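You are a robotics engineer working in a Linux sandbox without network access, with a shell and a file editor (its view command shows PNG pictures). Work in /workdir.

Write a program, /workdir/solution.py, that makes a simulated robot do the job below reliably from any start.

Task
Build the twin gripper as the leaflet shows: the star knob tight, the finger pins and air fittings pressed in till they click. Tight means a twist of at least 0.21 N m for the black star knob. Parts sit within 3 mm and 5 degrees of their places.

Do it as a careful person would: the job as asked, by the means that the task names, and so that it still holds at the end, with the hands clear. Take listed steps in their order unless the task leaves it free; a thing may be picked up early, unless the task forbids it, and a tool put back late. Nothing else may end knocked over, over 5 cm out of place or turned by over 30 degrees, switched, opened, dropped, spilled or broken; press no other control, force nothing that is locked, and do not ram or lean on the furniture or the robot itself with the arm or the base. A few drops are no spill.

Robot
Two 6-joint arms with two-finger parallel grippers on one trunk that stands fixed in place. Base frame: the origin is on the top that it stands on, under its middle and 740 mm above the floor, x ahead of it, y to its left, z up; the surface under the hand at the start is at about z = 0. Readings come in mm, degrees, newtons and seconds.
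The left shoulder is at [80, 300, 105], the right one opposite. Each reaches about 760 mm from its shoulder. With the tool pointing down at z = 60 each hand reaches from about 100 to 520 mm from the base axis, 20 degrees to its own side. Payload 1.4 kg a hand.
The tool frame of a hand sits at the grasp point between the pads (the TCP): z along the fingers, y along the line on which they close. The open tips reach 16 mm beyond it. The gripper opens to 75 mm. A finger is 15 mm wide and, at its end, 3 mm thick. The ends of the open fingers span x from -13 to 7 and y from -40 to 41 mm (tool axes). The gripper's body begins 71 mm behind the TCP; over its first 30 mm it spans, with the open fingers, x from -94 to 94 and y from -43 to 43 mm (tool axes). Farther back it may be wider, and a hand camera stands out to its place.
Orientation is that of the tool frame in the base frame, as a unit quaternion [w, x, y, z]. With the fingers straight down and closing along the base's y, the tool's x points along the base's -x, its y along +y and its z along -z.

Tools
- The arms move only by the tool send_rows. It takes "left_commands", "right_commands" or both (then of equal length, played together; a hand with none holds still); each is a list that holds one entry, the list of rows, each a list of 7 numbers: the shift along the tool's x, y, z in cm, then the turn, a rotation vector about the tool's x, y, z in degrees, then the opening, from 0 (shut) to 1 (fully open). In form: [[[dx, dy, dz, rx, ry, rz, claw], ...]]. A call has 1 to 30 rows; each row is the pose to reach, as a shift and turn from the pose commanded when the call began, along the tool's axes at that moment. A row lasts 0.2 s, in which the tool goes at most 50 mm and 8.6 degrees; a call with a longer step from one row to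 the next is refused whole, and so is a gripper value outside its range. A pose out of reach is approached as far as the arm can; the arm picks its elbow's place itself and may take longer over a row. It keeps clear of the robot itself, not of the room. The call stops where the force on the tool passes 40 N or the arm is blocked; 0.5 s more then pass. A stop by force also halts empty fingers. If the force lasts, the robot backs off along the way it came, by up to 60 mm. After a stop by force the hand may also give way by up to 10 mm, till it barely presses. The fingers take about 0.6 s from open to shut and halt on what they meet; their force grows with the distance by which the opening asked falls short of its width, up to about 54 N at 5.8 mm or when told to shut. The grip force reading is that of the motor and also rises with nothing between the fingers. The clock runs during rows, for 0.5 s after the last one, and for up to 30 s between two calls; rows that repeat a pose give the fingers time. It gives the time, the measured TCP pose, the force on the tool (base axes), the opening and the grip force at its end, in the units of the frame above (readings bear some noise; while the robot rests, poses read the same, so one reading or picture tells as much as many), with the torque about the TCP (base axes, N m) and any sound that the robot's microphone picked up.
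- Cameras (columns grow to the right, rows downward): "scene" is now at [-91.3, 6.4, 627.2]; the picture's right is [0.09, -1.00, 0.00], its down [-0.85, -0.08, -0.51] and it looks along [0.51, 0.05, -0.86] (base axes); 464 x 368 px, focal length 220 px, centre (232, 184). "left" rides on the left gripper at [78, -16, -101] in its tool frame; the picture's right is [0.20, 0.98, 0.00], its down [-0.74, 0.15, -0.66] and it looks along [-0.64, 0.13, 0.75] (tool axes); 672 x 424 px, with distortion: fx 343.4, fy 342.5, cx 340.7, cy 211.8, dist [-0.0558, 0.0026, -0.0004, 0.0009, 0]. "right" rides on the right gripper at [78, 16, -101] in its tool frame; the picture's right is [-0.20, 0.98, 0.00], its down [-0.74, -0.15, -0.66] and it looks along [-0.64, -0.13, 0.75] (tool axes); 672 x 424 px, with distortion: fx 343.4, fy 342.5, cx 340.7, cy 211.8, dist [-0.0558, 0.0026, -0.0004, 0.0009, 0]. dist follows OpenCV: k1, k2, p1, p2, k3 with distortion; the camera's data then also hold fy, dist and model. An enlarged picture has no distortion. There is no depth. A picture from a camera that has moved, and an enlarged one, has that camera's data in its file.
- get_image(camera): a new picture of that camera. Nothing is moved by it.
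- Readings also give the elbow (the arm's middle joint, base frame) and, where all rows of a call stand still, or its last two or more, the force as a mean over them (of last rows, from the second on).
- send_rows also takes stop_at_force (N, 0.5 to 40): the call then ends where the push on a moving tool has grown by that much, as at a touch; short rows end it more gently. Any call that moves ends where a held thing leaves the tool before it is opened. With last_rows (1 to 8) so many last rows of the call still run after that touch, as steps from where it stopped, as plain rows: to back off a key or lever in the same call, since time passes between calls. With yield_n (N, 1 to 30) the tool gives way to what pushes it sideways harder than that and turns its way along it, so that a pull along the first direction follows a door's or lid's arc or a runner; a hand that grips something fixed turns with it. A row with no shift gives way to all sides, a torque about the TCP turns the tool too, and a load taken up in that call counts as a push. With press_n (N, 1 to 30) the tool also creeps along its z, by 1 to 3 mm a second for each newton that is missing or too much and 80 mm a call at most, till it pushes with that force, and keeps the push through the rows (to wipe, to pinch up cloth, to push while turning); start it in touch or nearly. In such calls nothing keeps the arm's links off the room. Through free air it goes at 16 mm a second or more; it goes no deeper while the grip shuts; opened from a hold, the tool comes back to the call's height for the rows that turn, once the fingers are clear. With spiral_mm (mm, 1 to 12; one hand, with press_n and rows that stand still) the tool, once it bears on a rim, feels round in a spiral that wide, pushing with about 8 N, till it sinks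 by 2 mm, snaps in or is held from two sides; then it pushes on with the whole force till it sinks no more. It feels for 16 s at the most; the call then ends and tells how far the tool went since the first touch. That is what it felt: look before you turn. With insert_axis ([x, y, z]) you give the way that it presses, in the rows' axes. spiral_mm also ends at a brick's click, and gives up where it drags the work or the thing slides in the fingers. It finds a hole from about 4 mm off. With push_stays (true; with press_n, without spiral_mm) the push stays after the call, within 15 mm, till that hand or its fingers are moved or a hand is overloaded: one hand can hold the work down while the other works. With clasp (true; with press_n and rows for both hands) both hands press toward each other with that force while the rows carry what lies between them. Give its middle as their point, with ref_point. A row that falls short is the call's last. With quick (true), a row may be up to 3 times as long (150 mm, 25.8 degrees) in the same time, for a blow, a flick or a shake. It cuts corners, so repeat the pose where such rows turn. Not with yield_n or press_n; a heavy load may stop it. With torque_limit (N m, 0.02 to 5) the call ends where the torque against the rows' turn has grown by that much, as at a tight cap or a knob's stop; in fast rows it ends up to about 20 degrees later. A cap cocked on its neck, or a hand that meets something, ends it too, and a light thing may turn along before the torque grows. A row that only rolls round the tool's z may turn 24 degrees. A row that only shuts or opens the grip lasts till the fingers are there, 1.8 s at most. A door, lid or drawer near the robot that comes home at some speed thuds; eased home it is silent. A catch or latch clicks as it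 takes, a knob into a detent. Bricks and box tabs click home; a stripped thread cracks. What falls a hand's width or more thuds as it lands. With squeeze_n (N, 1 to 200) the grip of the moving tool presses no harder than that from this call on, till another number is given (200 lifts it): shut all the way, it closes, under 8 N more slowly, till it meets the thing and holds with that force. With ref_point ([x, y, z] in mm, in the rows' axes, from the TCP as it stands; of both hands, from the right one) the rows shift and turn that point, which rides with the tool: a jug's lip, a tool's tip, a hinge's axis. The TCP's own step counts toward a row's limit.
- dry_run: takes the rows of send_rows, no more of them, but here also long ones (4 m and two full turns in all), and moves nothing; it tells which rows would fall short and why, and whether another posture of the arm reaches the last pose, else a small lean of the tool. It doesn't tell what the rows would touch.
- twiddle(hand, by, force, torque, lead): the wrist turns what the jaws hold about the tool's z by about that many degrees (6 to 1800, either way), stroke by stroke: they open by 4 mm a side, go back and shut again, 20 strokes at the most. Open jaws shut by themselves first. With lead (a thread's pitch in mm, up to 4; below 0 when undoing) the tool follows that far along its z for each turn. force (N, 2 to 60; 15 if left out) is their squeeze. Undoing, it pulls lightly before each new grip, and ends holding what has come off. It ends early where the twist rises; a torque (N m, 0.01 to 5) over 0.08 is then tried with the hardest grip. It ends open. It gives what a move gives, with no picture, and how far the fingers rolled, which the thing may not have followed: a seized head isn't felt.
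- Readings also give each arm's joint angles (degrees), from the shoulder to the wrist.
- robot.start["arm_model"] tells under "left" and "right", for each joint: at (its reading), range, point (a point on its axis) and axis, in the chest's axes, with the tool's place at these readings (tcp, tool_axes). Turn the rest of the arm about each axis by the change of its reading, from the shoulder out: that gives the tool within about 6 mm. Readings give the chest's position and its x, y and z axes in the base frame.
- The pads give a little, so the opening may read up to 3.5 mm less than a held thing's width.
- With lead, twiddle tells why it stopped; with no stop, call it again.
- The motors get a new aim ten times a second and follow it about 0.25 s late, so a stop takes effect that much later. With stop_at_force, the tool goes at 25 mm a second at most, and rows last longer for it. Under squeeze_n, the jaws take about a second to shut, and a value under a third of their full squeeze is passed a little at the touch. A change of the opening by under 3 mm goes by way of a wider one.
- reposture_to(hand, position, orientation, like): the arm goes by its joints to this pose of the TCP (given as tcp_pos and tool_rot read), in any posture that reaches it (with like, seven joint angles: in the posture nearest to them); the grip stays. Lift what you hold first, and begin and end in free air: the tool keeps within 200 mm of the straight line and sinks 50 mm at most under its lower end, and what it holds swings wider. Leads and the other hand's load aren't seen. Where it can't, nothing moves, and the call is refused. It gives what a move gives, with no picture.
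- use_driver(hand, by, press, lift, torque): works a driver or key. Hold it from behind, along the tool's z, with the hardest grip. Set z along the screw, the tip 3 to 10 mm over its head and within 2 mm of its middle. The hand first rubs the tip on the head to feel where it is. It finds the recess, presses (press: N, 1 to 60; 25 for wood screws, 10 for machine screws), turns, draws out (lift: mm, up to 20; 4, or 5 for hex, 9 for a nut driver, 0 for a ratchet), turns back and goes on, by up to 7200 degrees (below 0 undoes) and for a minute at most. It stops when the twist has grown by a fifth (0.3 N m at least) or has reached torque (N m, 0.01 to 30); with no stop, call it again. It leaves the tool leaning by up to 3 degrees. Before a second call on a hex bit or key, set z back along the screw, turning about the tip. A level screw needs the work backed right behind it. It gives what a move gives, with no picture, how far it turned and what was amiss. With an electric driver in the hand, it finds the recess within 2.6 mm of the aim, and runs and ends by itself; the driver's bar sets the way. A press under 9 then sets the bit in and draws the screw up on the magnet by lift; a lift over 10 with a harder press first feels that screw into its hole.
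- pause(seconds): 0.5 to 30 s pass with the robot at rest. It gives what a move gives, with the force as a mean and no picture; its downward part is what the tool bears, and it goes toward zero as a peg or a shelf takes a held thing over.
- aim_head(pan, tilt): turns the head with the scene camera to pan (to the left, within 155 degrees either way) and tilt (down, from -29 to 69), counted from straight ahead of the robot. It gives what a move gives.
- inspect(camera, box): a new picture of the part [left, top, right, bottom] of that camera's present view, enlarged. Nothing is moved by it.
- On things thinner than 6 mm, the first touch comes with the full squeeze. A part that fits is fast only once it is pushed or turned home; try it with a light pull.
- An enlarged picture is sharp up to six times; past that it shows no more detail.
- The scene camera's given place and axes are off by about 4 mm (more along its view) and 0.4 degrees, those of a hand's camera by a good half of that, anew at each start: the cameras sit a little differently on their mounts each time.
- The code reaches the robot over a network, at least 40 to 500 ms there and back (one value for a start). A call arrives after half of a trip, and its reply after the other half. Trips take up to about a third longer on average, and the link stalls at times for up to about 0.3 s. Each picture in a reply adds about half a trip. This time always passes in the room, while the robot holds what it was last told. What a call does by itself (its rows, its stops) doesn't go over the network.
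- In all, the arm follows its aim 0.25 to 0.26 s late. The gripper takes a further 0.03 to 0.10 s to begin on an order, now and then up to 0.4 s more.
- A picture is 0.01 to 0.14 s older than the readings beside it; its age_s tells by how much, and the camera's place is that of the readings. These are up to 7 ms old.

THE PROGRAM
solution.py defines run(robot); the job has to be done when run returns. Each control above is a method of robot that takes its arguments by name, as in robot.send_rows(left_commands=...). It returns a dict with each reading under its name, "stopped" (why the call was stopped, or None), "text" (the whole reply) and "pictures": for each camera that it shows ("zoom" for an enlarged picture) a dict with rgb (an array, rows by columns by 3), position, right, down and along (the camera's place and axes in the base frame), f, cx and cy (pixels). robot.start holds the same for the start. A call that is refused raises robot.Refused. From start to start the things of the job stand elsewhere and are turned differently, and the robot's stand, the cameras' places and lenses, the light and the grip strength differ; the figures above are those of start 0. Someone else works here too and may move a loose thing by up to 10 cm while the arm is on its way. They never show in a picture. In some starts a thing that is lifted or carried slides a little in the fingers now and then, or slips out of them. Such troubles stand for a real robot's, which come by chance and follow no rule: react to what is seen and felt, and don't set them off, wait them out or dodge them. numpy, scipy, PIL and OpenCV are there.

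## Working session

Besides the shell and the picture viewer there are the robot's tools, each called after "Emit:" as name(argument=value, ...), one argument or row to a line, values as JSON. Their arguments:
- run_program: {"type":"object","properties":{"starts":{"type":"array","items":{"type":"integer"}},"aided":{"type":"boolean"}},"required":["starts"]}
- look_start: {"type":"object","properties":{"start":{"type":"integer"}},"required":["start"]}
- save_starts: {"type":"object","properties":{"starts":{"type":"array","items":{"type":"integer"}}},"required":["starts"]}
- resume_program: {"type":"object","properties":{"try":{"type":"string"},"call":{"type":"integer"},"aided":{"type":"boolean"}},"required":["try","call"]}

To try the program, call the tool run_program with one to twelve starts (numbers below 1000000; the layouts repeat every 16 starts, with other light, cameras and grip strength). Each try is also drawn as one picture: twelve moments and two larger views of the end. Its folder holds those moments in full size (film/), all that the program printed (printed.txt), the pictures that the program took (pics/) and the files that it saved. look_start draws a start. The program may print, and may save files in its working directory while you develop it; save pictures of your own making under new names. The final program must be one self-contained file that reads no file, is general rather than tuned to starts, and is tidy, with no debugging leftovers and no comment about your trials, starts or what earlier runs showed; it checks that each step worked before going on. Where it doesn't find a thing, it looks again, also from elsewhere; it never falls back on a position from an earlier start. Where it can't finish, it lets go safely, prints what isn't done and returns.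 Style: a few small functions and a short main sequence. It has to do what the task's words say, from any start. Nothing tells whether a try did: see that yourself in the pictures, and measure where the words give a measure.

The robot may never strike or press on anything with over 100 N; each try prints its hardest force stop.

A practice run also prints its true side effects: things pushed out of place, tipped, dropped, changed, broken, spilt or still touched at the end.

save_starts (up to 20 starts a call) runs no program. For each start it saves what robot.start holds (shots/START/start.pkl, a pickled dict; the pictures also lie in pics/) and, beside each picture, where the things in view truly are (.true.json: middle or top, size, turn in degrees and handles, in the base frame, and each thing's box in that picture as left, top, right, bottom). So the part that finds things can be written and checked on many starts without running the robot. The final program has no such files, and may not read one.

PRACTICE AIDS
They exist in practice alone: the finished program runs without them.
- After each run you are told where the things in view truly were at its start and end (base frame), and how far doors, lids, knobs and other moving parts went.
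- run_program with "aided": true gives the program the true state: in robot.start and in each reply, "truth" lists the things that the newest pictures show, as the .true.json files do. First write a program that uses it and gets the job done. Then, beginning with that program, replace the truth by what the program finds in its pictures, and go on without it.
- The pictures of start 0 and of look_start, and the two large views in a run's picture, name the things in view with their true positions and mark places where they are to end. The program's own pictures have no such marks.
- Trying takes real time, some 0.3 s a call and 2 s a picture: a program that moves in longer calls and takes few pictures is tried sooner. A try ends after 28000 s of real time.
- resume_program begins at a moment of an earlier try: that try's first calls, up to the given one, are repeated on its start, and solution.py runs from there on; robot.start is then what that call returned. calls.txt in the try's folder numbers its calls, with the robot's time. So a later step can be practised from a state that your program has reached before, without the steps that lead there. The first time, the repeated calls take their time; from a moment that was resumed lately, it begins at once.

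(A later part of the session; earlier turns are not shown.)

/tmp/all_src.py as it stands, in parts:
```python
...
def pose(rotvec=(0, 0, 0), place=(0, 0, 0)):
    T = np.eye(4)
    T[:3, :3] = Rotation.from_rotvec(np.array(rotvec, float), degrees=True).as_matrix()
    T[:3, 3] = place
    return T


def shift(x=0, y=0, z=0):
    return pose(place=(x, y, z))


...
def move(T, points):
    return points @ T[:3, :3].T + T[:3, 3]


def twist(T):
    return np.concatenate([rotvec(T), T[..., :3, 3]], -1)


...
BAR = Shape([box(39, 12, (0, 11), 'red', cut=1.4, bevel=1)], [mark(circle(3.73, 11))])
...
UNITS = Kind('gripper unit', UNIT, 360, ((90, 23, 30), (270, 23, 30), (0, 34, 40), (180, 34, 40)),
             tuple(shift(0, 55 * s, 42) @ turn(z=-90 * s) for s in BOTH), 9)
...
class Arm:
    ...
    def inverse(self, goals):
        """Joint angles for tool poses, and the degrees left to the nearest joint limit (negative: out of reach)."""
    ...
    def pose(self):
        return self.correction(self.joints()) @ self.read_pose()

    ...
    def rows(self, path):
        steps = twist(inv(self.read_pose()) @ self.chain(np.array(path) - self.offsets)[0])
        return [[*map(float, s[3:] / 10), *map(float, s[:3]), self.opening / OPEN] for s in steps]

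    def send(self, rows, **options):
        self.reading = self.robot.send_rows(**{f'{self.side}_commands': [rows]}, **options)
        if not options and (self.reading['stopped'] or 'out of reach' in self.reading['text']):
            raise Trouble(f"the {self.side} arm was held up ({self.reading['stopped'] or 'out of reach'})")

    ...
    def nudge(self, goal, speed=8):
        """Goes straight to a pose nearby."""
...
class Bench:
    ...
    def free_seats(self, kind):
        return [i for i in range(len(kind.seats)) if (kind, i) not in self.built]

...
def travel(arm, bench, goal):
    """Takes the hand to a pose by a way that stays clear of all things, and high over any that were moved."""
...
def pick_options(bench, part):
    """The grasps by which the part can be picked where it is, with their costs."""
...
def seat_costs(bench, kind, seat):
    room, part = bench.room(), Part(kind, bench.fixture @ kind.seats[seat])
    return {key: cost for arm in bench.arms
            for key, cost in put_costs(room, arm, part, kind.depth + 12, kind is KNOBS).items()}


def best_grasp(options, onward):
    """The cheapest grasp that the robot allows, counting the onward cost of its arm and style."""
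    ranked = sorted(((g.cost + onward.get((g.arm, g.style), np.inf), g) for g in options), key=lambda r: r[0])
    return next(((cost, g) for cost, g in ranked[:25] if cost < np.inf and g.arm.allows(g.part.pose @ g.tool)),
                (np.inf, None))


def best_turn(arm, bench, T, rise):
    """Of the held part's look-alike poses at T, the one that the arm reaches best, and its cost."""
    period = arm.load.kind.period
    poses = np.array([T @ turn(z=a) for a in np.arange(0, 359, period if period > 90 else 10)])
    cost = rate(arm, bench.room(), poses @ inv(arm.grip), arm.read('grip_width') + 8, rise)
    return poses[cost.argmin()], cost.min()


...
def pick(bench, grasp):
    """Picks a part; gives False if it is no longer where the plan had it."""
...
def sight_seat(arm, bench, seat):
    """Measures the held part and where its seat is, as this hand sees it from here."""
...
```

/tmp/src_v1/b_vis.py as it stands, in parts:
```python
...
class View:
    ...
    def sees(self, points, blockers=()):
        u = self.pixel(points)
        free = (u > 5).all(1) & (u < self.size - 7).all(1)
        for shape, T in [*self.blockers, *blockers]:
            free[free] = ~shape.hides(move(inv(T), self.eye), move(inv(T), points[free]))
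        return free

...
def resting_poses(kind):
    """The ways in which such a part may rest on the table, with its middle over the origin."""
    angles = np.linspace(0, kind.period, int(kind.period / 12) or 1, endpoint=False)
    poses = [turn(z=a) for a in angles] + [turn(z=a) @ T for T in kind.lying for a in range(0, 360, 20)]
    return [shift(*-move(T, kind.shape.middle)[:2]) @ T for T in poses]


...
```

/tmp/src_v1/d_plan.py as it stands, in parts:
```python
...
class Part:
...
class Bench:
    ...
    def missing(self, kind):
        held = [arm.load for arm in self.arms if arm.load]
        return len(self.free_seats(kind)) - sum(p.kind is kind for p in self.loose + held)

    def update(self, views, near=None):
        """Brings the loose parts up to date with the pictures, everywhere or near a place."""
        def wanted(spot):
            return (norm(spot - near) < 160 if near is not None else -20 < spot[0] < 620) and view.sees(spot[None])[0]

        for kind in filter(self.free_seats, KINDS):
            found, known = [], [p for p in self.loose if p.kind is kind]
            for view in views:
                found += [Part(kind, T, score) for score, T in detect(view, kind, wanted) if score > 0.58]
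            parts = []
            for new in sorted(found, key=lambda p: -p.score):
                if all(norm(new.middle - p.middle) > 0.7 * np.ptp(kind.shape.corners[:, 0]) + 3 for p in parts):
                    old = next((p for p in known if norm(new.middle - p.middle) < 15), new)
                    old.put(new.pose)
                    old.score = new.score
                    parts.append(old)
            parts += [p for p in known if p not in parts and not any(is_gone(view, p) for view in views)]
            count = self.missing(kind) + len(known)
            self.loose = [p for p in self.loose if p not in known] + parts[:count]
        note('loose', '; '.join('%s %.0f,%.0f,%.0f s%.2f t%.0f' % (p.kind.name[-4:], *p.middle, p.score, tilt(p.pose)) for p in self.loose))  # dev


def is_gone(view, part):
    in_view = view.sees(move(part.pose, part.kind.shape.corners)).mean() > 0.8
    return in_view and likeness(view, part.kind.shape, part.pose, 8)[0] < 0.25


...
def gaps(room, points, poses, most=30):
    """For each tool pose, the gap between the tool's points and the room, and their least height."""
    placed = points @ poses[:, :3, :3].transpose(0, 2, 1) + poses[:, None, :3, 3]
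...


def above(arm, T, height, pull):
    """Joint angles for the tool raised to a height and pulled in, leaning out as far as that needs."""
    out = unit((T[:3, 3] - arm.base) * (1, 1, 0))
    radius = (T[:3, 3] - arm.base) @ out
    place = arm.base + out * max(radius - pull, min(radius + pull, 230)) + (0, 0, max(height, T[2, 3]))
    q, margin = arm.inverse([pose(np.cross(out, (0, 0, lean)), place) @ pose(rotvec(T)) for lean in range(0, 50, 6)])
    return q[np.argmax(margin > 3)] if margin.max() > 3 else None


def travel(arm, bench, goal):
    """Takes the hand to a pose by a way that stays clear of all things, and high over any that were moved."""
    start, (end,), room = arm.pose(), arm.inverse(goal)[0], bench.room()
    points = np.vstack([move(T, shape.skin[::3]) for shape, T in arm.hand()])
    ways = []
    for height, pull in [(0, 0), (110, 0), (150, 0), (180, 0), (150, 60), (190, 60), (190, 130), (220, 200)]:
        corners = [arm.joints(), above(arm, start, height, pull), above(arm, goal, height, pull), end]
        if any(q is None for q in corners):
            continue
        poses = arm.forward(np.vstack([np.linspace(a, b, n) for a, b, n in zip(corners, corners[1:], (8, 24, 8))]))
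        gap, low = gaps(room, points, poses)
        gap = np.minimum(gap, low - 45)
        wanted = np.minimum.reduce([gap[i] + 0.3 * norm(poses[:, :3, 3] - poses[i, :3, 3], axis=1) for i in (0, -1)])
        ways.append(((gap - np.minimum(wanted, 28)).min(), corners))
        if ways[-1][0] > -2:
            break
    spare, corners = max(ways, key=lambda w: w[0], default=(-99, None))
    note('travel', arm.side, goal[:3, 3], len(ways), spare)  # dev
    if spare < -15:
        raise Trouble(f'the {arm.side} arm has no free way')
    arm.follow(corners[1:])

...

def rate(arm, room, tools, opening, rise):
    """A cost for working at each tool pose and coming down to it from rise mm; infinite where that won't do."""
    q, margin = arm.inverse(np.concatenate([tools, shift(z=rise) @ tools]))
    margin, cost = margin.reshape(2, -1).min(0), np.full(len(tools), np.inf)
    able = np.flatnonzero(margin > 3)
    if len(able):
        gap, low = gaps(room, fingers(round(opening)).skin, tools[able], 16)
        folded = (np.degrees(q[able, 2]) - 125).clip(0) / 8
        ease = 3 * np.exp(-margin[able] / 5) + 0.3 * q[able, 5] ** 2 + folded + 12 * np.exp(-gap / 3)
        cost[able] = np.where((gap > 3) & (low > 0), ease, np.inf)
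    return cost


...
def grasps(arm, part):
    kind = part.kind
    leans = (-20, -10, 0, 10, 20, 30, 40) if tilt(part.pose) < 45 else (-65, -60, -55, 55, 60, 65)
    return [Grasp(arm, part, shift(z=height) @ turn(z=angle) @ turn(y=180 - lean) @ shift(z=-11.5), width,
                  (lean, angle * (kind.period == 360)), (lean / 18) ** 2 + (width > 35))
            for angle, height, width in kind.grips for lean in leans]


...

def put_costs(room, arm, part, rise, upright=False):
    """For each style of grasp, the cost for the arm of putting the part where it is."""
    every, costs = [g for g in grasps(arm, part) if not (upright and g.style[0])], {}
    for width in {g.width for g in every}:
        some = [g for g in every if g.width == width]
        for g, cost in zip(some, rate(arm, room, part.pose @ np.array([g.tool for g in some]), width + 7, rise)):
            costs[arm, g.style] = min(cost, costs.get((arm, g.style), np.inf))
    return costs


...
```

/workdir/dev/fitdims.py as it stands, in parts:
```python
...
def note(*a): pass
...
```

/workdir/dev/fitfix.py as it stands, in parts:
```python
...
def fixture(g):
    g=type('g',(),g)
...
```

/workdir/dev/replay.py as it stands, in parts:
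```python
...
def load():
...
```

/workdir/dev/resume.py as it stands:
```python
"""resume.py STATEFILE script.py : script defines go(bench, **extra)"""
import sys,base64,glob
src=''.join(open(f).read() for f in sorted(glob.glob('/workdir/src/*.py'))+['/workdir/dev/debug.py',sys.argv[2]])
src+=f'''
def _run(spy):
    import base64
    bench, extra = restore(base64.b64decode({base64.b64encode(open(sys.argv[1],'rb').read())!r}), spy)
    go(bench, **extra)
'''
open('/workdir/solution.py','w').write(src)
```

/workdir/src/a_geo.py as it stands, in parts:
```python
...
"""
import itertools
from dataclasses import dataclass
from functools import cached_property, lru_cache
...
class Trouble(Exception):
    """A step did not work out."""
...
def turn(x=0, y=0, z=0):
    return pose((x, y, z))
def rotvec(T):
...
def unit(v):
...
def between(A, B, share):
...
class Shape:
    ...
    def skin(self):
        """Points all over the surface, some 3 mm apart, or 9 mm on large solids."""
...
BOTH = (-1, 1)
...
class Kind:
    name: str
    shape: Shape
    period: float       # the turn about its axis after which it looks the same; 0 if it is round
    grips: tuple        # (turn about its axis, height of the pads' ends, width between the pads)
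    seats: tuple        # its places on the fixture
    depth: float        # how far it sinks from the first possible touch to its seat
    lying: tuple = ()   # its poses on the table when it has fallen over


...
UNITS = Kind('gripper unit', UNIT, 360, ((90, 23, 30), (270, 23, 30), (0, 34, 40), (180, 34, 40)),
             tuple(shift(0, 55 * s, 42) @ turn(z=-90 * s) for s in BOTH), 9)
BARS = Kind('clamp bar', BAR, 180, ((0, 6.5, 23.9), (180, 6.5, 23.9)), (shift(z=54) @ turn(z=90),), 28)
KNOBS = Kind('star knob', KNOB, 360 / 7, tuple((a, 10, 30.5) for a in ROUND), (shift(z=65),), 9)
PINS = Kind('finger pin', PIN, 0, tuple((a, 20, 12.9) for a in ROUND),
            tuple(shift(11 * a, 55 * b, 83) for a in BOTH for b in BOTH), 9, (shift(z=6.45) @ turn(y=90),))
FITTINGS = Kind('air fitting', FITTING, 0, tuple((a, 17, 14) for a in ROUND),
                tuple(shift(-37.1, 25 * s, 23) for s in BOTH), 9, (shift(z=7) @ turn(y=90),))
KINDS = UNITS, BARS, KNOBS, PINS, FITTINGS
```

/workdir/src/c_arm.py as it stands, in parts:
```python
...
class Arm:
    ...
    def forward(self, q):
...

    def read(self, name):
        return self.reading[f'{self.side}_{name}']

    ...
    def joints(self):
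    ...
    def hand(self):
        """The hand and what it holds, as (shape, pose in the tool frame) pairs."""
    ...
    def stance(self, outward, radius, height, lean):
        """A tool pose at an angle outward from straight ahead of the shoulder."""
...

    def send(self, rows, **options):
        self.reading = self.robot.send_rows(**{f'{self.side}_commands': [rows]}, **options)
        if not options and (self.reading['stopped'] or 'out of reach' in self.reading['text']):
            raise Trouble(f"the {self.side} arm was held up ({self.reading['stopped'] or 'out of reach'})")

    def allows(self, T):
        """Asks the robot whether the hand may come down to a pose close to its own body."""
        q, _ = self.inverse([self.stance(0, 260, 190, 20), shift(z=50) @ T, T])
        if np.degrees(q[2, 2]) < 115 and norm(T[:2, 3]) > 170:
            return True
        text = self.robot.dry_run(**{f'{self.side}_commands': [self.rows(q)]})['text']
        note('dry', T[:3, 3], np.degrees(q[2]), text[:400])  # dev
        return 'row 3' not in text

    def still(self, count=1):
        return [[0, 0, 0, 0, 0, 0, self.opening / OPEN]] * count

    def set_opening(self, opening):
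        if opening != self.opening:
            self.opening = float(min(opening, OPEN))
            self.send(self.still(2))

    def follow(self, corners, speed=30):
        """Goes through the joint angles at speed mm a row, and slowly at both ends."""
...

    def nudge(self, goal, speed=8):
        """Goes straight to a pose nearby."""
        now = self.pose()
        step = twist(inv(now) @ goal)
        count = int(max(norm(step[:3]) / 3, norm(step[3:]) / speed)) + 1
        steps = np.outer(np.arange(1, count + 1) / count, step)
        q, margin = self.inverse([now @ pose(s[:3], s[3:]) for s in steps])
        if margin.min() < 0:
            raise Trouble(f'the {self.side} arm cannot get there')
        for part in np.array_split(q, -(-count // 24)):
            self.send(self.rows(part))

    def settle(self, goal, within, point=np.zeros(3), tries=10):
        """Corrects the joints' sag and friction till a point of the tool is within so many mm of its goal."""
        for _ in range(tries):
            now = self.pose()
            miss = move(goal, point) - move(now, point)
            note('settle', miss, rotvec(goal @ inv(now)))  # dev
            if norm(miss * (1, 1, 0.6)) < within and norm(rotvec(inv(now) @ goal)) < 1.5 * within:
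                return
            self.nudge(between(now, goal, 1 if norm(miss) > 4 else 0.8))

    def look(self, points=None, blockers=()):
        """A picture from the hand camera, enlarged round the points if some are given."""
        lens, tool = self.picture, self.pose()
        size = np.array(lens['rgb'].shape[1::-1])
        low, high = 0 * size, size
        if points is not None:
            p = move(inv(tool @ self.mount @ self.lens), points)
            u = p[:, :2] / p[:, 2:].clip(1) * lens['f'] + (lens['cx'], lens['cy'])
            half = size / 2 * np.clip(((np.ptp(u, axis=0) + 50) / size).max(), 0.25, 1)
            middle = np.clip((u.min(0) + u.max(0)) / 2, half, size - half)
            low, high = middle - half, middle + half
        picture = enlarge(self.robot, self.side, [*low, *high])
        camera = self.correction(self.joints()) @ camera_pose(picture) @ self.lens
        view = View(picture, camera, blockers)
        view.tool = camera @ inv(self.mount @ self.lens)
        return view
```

```bash
cd /workdir
cat > dev/x_ilc.py <<'E'
def approach(arm, goal, size, fr):
    (q, up), _ = arm.inverse([goal, shift(z=10) @ goal])
    way = np.where(abs(up - q) > np.radians(0.2), np.sign(up - q), 1) * np.maximum(abs(up - q), np.radians(size))
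    arm.send(arm.rows([q + s * way for s in fr]))
    return np.degrees(way)
def go(bench):
    kind = UNITS
    index = max(bench.free_seats(kind), key=lambda i: kind.seats[i][0, 3])
    onward = seat_costs(bench, kind, index)
    plans = [best_grasp(pick_options(bench, p), onward) for p in bench.loose if p.kind is kind]
    cost, grasp = max((p for p in plans if p[1]), key=lambda p: p[0])
    pick(bench, grasp); arm = grasp.arm
    seat, cost = best_turn(arm, bench, bench.fixture @ kind.seats[index], kind.depth + 12)
    travel(arm, bench, shift(z=kind.depth + 15) @ seat @ inv(arm.grip))
    seen = sight_seat(arm, bench, seat); grip = arm.grip.copy()
    rng = np.random.default_rng(0)
    for size, fr in ((1.2, (1, 1, .5, 0)), (1.2, (1, 1, .75, .5, .3, .15, 0)), (2, (1, 1, .7, .4, .2, .1, 0)), (.7, (1, 1, .6, .3, .1, 0))):
      for rep in range(2):
        target = seen @ shift(*rng.uniform(-2, 2, 2), kind.depth + 13)
        arm.grip = grip; out = []
        for k in range(5):
            way = approach(arm, target @ inv(grip), size, fr); out.append(twist(inv(target) @ arm.pose() @ grip)[3:].round(1))
        note('ILC', size, len(fr), way.round(1), *out)
        p0 = arm.pose(); s2 = sight_seat(arm, bench, seat); v0 = twist(inv(s2) @ arm.pose() @ arm.grip)[3:] - twist(inv(seen) @ arm.pose() @ grip)[3:]; out = []
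        for k in range(3):
            arm.nudge(shift(z=-2.5) @ arm.pose(), 1); out.append((move(arm.pose(), grip[:3, 3]) - move(p0, grip[:3, 3])).round(1))
        s2 = sight_seat(arm, bench, seat); v1 = twist(inv(s2) @ arm.pose() @ arm.grip)[3:] - twist(inv(seen) @ arm.pose() @ grip)[3:]
        note('DOWN', *out, 'vis-read', v0, v1)
E
python3 dev/resume.py runs/017_start16/state_0044.pkl dev/x_ilc.py
```

```text
(no output)
```

Emit:
resume_program(
  try="017_start16",
  call=44,
)

```text
start 16: the program ran to its end; ended at 256 s after 110 calls; force stops 0; side effects: tg unit1 is still touched; picture: runs/022_start16/film.png
truly, at the start (base frame, mm): blue gripper unit middle [265.0, 334.0, 25.0], turned 36.0 degrees; blue gripper unit middle [186.0, 198.0, 25.0], turned 143.0 degrees; red clamp bar middle [389.0, -52.0, 6.0], turned -66.0 degrees; orange finger pin middle [244.0, 148.0, 19.0], turned -99.0 degrees; orange finger pin middle [185.0, 84.0, 19.0], turned 2.0 degrees; orange finger pin middle [155.0, -224.0, 19.0], turned -74.0 degrees; black star knob middle [409.0, 53.0, 10.0], turned -87.0 degrees; brass air fitting middle [169.0, 23.0, 15.0], turned -32.0 degrees; brass air fitting middle [206.0, 138.0, 15.0], turned 24.0 degrees; green lens middle [320.0, -425.0, 19.0], turned -90.0 degrees; yellow lamp unit middle [235.0, -340.0, 19.0], turned -90.0 degrees; red lamp unit middle [325.0, -510.0, 19.0], turned -90.0 degrees; leaflet middle [550.0, -56.0, 133.0], turned -93.0 degrees; black terminal base middle [230.0, -510.0, 15.0], turned -90.0 degrees; leaflet middle [549.0, -630.0, 133.0], turned -90.0 degrees; scrap tray middle [235.0, 630.0, 14.0], turned -90.0 degrees
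truly, at the end (base frame, mm): blue gripper unit middle [265.0, 334.0, 25.0], turned 36.0 degrees; blue gripper unit middle [283.0, 21.0, 82.0], turned 90.0 degrees; red clamp bar middle [389.0, -52.0, 6.0], turned -66.0 degrees; orange finger pin middle [244.0, 148.0, 19.0], turned -99.0 degrees; orange finger pin middle [185.0, 84.0, 19.0], turned 2.0 degrees; orange finger pin middle [275.0, -15.0, 19.0], turned -94.0 degrees; orange finger pin middle [155.0, -224.0, 19.0], turned -74.0 degrees; black star knob middle [409.0, 53.0, 10.0], turned -87.0 degrees; brass air fitting middle [169.0, 23.0, 15.0], turned -32.0 degrees; brass air fitting middle [206.0, 138.0, 15.0], turned 24.0 degrees; scrap tray middle [235.0, 630.0, 14.0], turned -90.0 degrees; leaflet middle [550.0, -56.0, 133.0], turned -93.0 degrees; yellow lamp unit middle [235.0, -340.0, 19.0], turned -90.0 degrees; leaflet middle [449.0, 790.0, 133.0], turned -90.0 degrees
```

```bash
cd /workdir; grep -E "ILC|DOWN|Trace|Error" runs/022_start16/notes.txt | sed -e 's/  */ /g' | cut -c1-220
```

```text
 19 ILC 1.20 4 [ 1.2 1.2 -2.3 2.3 1.2 1.2] [ 0.6 -1.3 0.6] [0.7 1. 1.4] [-1.1 -0.8 -0.6] [-0. 0.6 0.1] [-0.8 -1.2 0.1]
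 26 DOWN [-0.5 -0.7 -2. ] [-0.3 -0.4 -3.6] [ 0. 0.2 -5.5] vis-read [0.18 0.07 0.19] [-0.19 -0.32 0.61]
 31 ILC 1.20 4 [ 1.2 1.2 -2.3 2.3 1.2 1.2] [ 0.7 1.3 -1.4] [-0.2 -0.6 -0.7] [-1. 0.1 -1.2] [0.7 0.1 2.2] [ 0.2 0.7 -1.3]
 38 DOWN [ 1.5 -0.6 -1.7] [ 1.6 0. -2.9] [ 1.8 -0.4 -6.1] vis-read [-0.11 -0.23 0.65] [ 0.02 -0.03 0.4 ]
 43 ILC 1.20 7 [ 1.2 1.2 -2.3 2.3 1.2 1.2] [ 0.4 -0.7 -1.5] [0.2 0.2 1.3] [-0. 0.9 0.1] [-0.4 0.5 -1.2] [0. 0.3 0.3]
 50 DOWN [ 0.4 0.1 -2. ] [ 1. -0.9 -4.7] [ 1.5 0.4 -6. ] vis-read [ 0.04 -0.27 0.22] [-0.56 -0.43 0.26]
 55 ILC 1.20 7 [ 1.2 1.2 -2.3 2.3 1.2 1.2] [-0.6 0.8 -1.3] [-0. 0.9 -0.3] [-0.1 -1.1 0.2] [ 0.1 0.5 -0. ] [-0. -0.8 0.5]
 62 DOWN [-0.7 -0.6 -2.9] [-0.2 -0.9 -5.5] [-0.1 0.4 -6.7] vis-read [ 0.04 -0.75 -1.65] [-0.35 -0.58 0.29]
 67 ILC 2 7 [ 2. 2. -2.3 2.3 2. 2. ] [-0.1 0.3 -0.8] [-0.6 -0.1 -0.9] [ 0.1 -0. 0.8] [ 0.6 0.1 -1.7] [-0.4 -0.8 1.4]
 74 DOWN [-0.1 -0. -2.3] [-1.2 0.1 -5.1] [-0.4 -0.4 -6.3] vis-read [ 0.04 -0.11 0.15] [-0.36 -0.18 0.16]
 79 ILC 2 7 [ 2. 2. -2.3 2.3 2. 2. ] [ 1.2 -0.1 -2.6] [-0.8 0.2 1. ] [-0.1 0. -0.7] [-0.5 -0.4 0.3] [0.3 0.3 0.6]
 86 DOWN [ 0.2 0.2 -1.7] [ 0.2 0.3 -4. ] [ 0.4 -0.3 -7.5] vis-read [ 0.11 -0.13 0.27] [-0.01 -0.28 0.04]
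 91 ILC 0.70 6 [ 0.7 0.7 -2.3 2.3 0.7 0.7] [ 0.4 0.4 -0.4] [ 0.4 -0.1 0.6] [-0.1 0.3 0.1] [-0.1 -0.4 0. ] [-0.2 -0.1 -1.4]
 98 DOWN [ 0.8 0.1 -0.9] [ 0.6 0.1 -3.4] [ 0.3 -0.2 -6.9] vis-read [ 0.04 -0.58 -1.51] [-0.09 -0.07 0.42]
 103 ILC 0.70 6 [ 0.7 0.7 -2.3 2.3 0.7 0.7] [ 0.7 -0.1 -0.4] [-0.8 0.9 -0.8] [ 0.2 -0.7 0.9] [0.5 0.9 0.7] [-0.2 -0.3 0.8]
 110 DOWN [ 0.8 -0.1 -2.2] [ 0.6 -0.4 -4.5] [ 0.3 -0.5 -8.3] vis-read [0.31 0.33 1.08] [-0.32 -0.05 0.44]
```

```bash
cd /workdir && grep -E " roll |sight star" runs/017_start27/notes.txt | sed -e 's/  */ /g' | cut -c1-120; grep -h -E " roll " runs/017_start2[0-6]/notes.txt runs/017_start1*/notes.txt | sed -e 's/  */ /g' | tr '\n' ';' | cut -c1-2500
```

```text
 148 sight star knob 0.64 0.53 [ 0.34 0.03 -0.15 0.45 0.49 1.09]
 166 roll 240 16 Mz 0.05 w 29.00
 169 roll -240 29 Mz -0.02 w 38.00
 170 sight star knob 0.57 0.49 [ 1.06 0.7 -9.16 -0.55 0.29 -0.51]
 175 roll 240 33 Mz 0.04 w 29.20
 178 roll -240 30 Mz -0.04 w 38.20
 179 sight star knob 0.63 0.61 [ -0.6 -0.45 -20.4 0.18 -0.6 -0.11]
 183 roll 240 34 Mz 0.06 w 28.50
 186 roll -240 30 Mz 0.01 w 37.50
 187 sight star knob 0.61 0.62 [ 0.33 0.17 -27.06 -0.22 -0.22 -0.61]
 192 roll 240 34 Mz 0.06 w 28.80
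 195 roll -240 30 Mz -0.04 w 37.70
 196 sight star knob 0.65 0.63 [ -0.28 0.07 -28.44 -0.16 -0.26 -0.71]
 200 roll 240 34 Mz 0.06 w 29.20
 203 roll -240 30 Mz -0.04 w 38.40
 204 sight star knob 0.59 0.61 [ 0.37 -0.08 -27.53 0.12 -0.11 -0.78]
 209 roll 240 33 Mz 0.05 w 29.20
 212 roll -240 29 Mz -0.02 w 38.20
 213 sight star knob 0.62 0.60 [ -0.08 0.15 -20.44 0.61 0.21 -0.55]
 216 roll 240 33 Mz 0.05 w 29.00
 219 roll -240 29 Mz -0.03 w 38.00
 220 sight star knob 0.61 0.55 [ 0.03 0.04 -20.79 -1. -0.44 -0.53]
 225 roll 240 33 Mz 0.02 w 29.20
 228 roll -240 30 Mz -0.02 w 38.20
 229 sight star knob 0.61 0.63 [ -0.09 -0.03 -20.26 0.59 0.91 -0.7 ]
 232 roll 240 34 Mz 0.08 w 28.50
 235 roll -240 30 Mz 0.01 w 37.50
 236 sight star knob 0.60 0.61 [-0.15 -0.33 24.17 0.53 -0.84 -0.39]
 241 roll 240 34 Mz 0.13 w 29.00
 244 roll -240 30 Mz -0.03 w 38.00
 245 sight star knob 0.63 0.63 [ 0.39 0.25 24.44 -0.11 0.65 -0.81]
 248 roll 240 33 Mz -0.12 w 29.20
 249 roll 6 4 Mz 0.19 w 29.20
 250 roll 6 4 Mz 0.28 w 29.20
 251 roll 6 4 Mz 0.49 w 29.20
 252 roll 6 4 Mz 0.55 w 29.20
 255 sight star knob 0.67 0.76 [-0.1 0.06 -2.45 -0.9 0.26 0.18]
 153 roll 240 22 Mz 0.03 w 29.10; 156 roll -240 30 Mz 0.02 w 38.20; 161 roll 240 34 Mz 0.04 w 29.10; 164 roll -240 30 Mz -0.03 w 38.20; 171 roll 240 33 Mz 0.03 w 28.60; 174 roll -240 29 Mz -0.02 w 37.60; 180 roll 240 33 Mz 0.05 w 29.10; 183 roll -240 29 Mz -0.01 w 38.20; 189 roll 240 33 Mz 0.05 w 28.50; 192 roll -240 30 Mz 0.02 w 38.60; 198 roll 240 34 Mz 0.03 w 29.00; 162 roll 240 17 Mz 0.04 w 29.10; 165 roll -240 30 Mz -0.02 w 37.80; 171 roll 240 34 Mz 0.02 w 28.60; 175 roll 240 9 Mz 0.03 w 29.30; 178 roll 240 19 Mz 0.03 w 29.30; 160 roll 240 10 Mz 0.07 w 29.20; 163 roll -240 30 Mz -0.04 w 38.20; 169 roll 240 34 Mz 0.02 w 28.90;
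```

```bash
cd /workdir && mkdir -p bak/v3 && cp src/*.py bak/v3/ && python3 - <<'E'
import re
def sub(path, old, new, count=1):
    s=open(path).read(); assert old in s, (path, old); open(path,'w').write(s.replace(old,new,count))
def between_(path, a, b, new):
    s=open(path).read(); i=s.index(a); j=s.index(b,i) if b else len(s); open(path,'w').write(s[:i]+new+s[j:])
A,C,D='src/a_geo.py','src/c_arm.py','src/d_plan.py'
sub(A,'import itertools\n','from copy import copy\n')
sub(A,"""    depth: float        # how far it sinks from the first possible touch to its seat
""","""    depth: float        # its height over the seat where it may first touch
    entered: float      # the height under which it has found its way in
""")
sub(A,"for s in BOTH), 9)\nBARS","for s in BOTH), 9, 5)\nBARS")
sub(A,"turn(z=90),), 28)","turn(z=90),), 28, 16)")
sub(A,"(shift(z=65),), 9)","(shift(z=65),), 9, 8)")
sub(A,"for b in BOTH), 9, (shift","for b in BOTH), 9, 7.5, (shift")
sub(A,"for s in BOTH), 9, (shift","for s in BOTH), 9, 7.5, (shift")

sub(C,"""    def read(self, name):""",'''    def reach(self, goals):
        """Joint angles for tool poses; where the joints' ranges forbid one, its place counts more than its turn."""
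        goals = np.reshape(goals, (-1, 4, 4))
        q, margin = self.inverse(goals)
        low, high = self.limits.T + self.offsets + np.radians([[2, 2, 18, 2, 2, 2], [-2] * 6])
        for i in np.flatnonzero(margin < 0):
            def miss(x):
                T = self.forward(x)
                return np.r_[0.3 * rotvec(goals[i] @ inv(T)), goals[i, :3, 3] - T[:3, 3]]

            q[i] = least_squares(miss, q[i].clip(low, high), bounds=(low, high)).x
        return q

    def read(self, name):''')
between_(C,"    def send(self, rows","    def still(",'''    def send(self, rows, **options):
        if norm(rows[0][:3]) > 4.5 or norm(rows[0][3:6]) > 8:
            rows = [[value / 2 for value in rows[0][:6]] + rows[0][6:]] + rows
        try:
            self.reading = self.robot.send_rows(**{f'{self.side}_commands': [rows]}, **options)
        except self.robot.Refused as refusal:
            raise Trouble(f'the {self.side} arm refused a move ({refusal})')
        stopped = self.reading['stopped']
        if stopped and (not options or 'left the tool' in stopped):
            raise Trouble(f'the {self.side} arm was {stopped}')

    def allows(self, T):
        """Asks the robot whether the hand may come down to a pose close to its own body."""
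        q = self.reach([self.stance(0, 260, 190, 20), shift(z=50) @ T, T])
        if np.degrees(q[2, 2]) < 115 and norm(T[:2, 3]) > 170:
            return True
        text = self.robot.dry_run(**{f'{self.side}_commands': [self.rows(q)]})['text']
        note('dry', T[:3, 3], np.degrees(q[2]), text[:400])  # dev
        return not {'2', '3'} & set(text.partition('fall short')[2].partition('(')[0])

''')
between_(C,"    def nudge(self","    def look(",'''    def nudge(self, goal, speed=8):
        """Goes straight to a pose nearby; gives the way by which the tool stays behind."""
        now = self.pose()
        step = twist(inv(now) @ goal)
        count = int(max(norm(step[:3]) / 3, norm(step[3:]) / speed)) + 1
        q = self.reach([between(now, goal, (i + 1) / count) for i in range(count)])
        for part in np.array_split(q, -(-count // 24)):
            self.send(self.rows(part))
        return self.forward(q[-1])[:3, 3] - self.pose()[:3, 3]

    def settle(self, goal, within, point=np.zeros(3), tries=10):
        """Corrects the joints' sag and friction till a point of the tool is within so many mm of its goal."""
        lag = 0
        for _ in range(tries):
            now = self.pose()
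            miss = move(goal, point) - move(now, point)
            note('settle', miss, rotvec(goal @ inv(now)), lag)  # dev
            if norm(miss * (1, 1, 0.6)) < within and norm(rotvec(inv(now) @ goal)) < 1.5 * within:
                return
            lag = lag + self.nudge(between(now, goal, 1 if norm(miss) > 4 else 0.8))
            if norm(lag) > 16:
                raise Trouble(f'the {self.side} hand is held back')

    def approach(self, goal, within, point):
        """Like settle, but every try comes from above and from one side, which takes up the play in all joints."""
        for count in range(7):
            now = self.pose()
            miss = move(goal, point) - move(now, point)
            note('approach', miss, rotvec(goal @ inv(now)))  # dev
            if count and norm(miss * (1, 1, 0.45)) < within and norm(rotvec(inv(now) @ goal)) < 2 * within:
                return
            if norm(miss) > 12 or norm(rotvec(inv(now) @ goal)) > 5:
                self.nudge(shift(z=4) @ goal)
            aim = between(self.pose(), goal, 0.75 if count and norm(miss) < 2 else 1)
            q, raised = self.reach([aim, shift(z=10) @ aim])
            way = np.where(abs(raised - q) > 0.004, np.sign(raised - q), 1) * np.maximum(abs(raised - q), 0.013)
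            self.send(self.rows([q + share * way for share in (1, 1, 0.6, 0.3, 0.1, 0)]))

    def lower(self):
        """Goes down till the tool bears on something with a few newtons; gives how far it is then held back."""
        lag = 0
        for _ in range(22):
            lag -= self.nudge(shift(z=-2) @ self.pose(), 1.2)[2]
            if lag > 4.5:
                break
        return lag

''')

sub(D,"""    def update(self""",'''    def ahead(self, kind):
        """The bench as it will be when the last part of this kind has its turn."""
        later, done = copy(self), KINDS[:KINDS.index(kind) + 1]
        later.loose = [p for p in self.loose if p.kind not in done]
        later.built = {(k, i): Part(k, self.fixture @ T) for k in done[:-1] for i, T in enumerate(k.seats)} | self.built
        return later

    def update(self''')
sub(D,"""            parts += [p for p in known if p not in parts and not any(is_gone(view, p) for view in views)]
            count = self.missing(kind) + len(known)
            self.loose = [p for p in self.loose if p not in known] + parts[:count]
""","""            unseen = [p for p in known if p not in parts and not any(is_gone(view, p) for view in views)]
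            parts = sorted(parts + unseen, key=lambda p: 0.15 * (p in unseen) - p.score)
            self.loose = [p for p in self.loose if p not in known] + parts[:self.missing(kind) + len(known)]
""")
sub(D,"""    in_view = view.sees(move(part.pose, part.kind.shape.corners)).mean() > 0.8
""","""    in_view = norm(part.middle - view.eye) < 330 and view.sees(move(part.pose, part.kind.shape.corners)).mean() > 0.8
""")
between_(D,"def above(","def rate(",'''def above(arm, T, height, pull):
    """Joint angles for the tool raised to a height and pulled in, but not too close to its shoulder."""
    out = (T[:3, 3] - arm.base) * (1, 1, 0)
    place = arm.base + unit(out) * max(norm(out) - pull, 210) + (0, 0, max(height, T[2, 3]))
    return arm.reach(pose(rotvec(T), place) if height else T)[0]


def travel(arm, bench, goal):
    """Takes the hand to a pose by a way that stays clear of all things, and high over any that were moved."""
    start, (end,), room = arm.pose(), arm.reach(goal), bench.room()
    points = np.vstack([move(T, shape.skin[::3]) for shape, T in arm.hand()])
    ways = []
    for height, pull in [(0, 0), (110, 0), (150, 0), (180, 0), (150, 60), (190, 60), (190, 130), (220, 200)]:
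        corners = [arm.joints(), above(arm, start, height, pull), above(arm, goal, height, pull), end]
        path = np.vstack([np.linspace(a, b, n) for a, b, n in zip(corners, corners[1:], (8, 24, 8))])
        poses = arm.forward(path)
        gap, low = gaps(room, points, poses)
        gap = np.minimum.reduce([gap, low - 45, 3 * (138 - np.degrees(path[:, 2]))])
        wanted = np.minimum.reduce([gap[i] + 0.3 * norm(poses[:, :3, 3] - poses[i, :3, 3], axis=1) for i in (0, -1)])
        ways.append(((gap - np.minimum(wanted, 28)).min(), corners))
        if ways[-1][0] > -2:
            break
    spare, corners = max(ways, key=lambda w: w[0])
    note('travel', arm.side, goal[:3, 3], len(ways), spare)  # dev
    if spare < -15:
        raise Trouble(f'the {arm.side} arm has no free way')
    arm.follow(corners[1:])


''')
sub(D,"    able = np.flatnonzero(margin > 3)\n","    able = np.flatnonzero((margin > 3) & (np.degrees(q[:len(tools), 2]) < 141))\n")
sub(D,"leans = (-20, -10, 0, 10, 20, 30, 40) if","leans = (-40, -30, -20, -10, 0, 10, 20, 30, 40) if")
between_(D,"def put_costs(",None,'''def seat_costs(bench, kind, index):
    """For each arm and style of grasp, the cost of putting a part of this kind in a seat."""
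    room, part, costs = bench.room(), Part(kind, bench.fixture @ kind.seats[index]), {}
    for arm in bench.arms:
        every = [g for g in grasps(arm, part) if kind is not KNOBS or g.style[0] == 0]
        for width in {g.width for g in every}:
            some = [g for g in every if g.width == width]
            tools = part.pose @ np.array([g.tool for g in some])
            for g, cost in zip(some, rate(arm, room, tools, width + 7, kind.depth + 12)):
                costs[arm, g.style] = min(cost, costs.get((arm, g.style), np.inf))
    return costs


def best_grasp(options, onward=None):
    """The cheapest grasp that the robot allows, with its cost, counting the onward cost of its arm and style."""
    costs = [g.cost + (0 if onward is None else onward.get((g.arm, g.style), np.inf)) for g in options]
    ranked = [(costs[i], options[i]) for i in np.argsort(costs)[:40] if costs[i] < np.inf]
    return next(((cost, g) for cost, g in ranked if g.arm.allows(g.part.pose @ g.tool)), (np.inf, None))


def choose(bench, kind):
    """The next grasp and the seat that it is for; no seat if a part has to be moved to a better place first."""
    parts = [p for p in bench.loose if p.kind is kind]
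    if not parts:
        raise Trouble(f'no {kind.name} was found')
    options = [pick_options(bench, p) for p in parts]
    for index in sorted(bench.free_seats(kind), key=lambda i: -kind.seats[i][0, 3]):
        onward = seat_costs(bench, kind, index)
        plans = [plan for plan in (best_grasp(some, onward) for some in options) if plan[1]]
        if plans:
            return max(plans, key=lambda plan: plan[0])[1], index
    for part in sorted(bench.loose, key=lambda p: norm(p.middle - parts[0].middle)):
        grasp = norm(part.middle - parts[0].middle) < 110 and best_grasp(pick_options(bench, part))[1]
        if grasp:
            return grasp, None
    raise Trouble(f'the {kind.name} cannot be reached')


def best_pose(arm, room, poses, rise, wound=False):
    """Of these poses for the held part, the cheapest with its cost; if wound, one that leaves room to turn it."""
    tools = np.array(poses) @ inv(arm.grip)
    cost = rate(arm, room, tools, arm.read('grip_width') + 8, rise) - 3 * wound * arm.inverse(tools)[0][:, 5]
    return cost.min(), poses[cost.argmin()]


def free_spot(arm, bench):
    """A pose on the table for the held part, from where it can be taken to its seat later."""
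    kind = arm.load.kind
    room, later = bench.room(), bench.ahead(kind)
    onward = seat_costs(later, kind, later.free_seats(kind)[0])
    places = np.array([(x, y, 0) for x in range(120, 440, 45) for y in range(-150, 340, 45)
                       if np.hypot(x - 60, abs(y) - 300) > 190])
    clear = np.minimum(*(r.query(places)[0] for r in (room, later.room()))) - kind.shape.corners[:, 0].max()
    spots = []
    for place in places[np.argsort(norm(places - bench.fixture[:3, 3], axis=1) / 20 - clear.clip(0, 50))[:12]]:
        cost, T = best_pose(arm, room, [shift(*place) @ U for U in resting_poses(kind)], 40)
        if cost < np.inf and arm.allows(T @ inv(arm.grip)):
            spots.append((cost + min(best_grasp(pick_options(later, Part(kind, T)), onward)[0], 50), T))
    note('spots', [(round(c, 1), T[:2, 3].round()) for c, T in spots])  # dev
    if not spots:
        raise Trouble(f'there is no place for the {kind.name}')
    return min(spots, key=lambda spot: spot[0])[1]
''')
E
grep -n "def resting_poses" -A6 src/b_vis.py
```

```text
204:def resting_poses(kind):
205-    """The ways in which such a part may rest on the table, with its middle over the origin."""
206-    angles = np.linspace(0, kind.period, int(kind.period / 12) or 1, endpoint=False)
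207-    poses = [turn(z=a) for a in angles] + [turn(z=a) @ T for T in kind.lying for a in range(0, 360, 20)]
208-    return [shift(*-move(T, kind.shape.middle)[:2]) @ T for T in poses]
209-
210-
```

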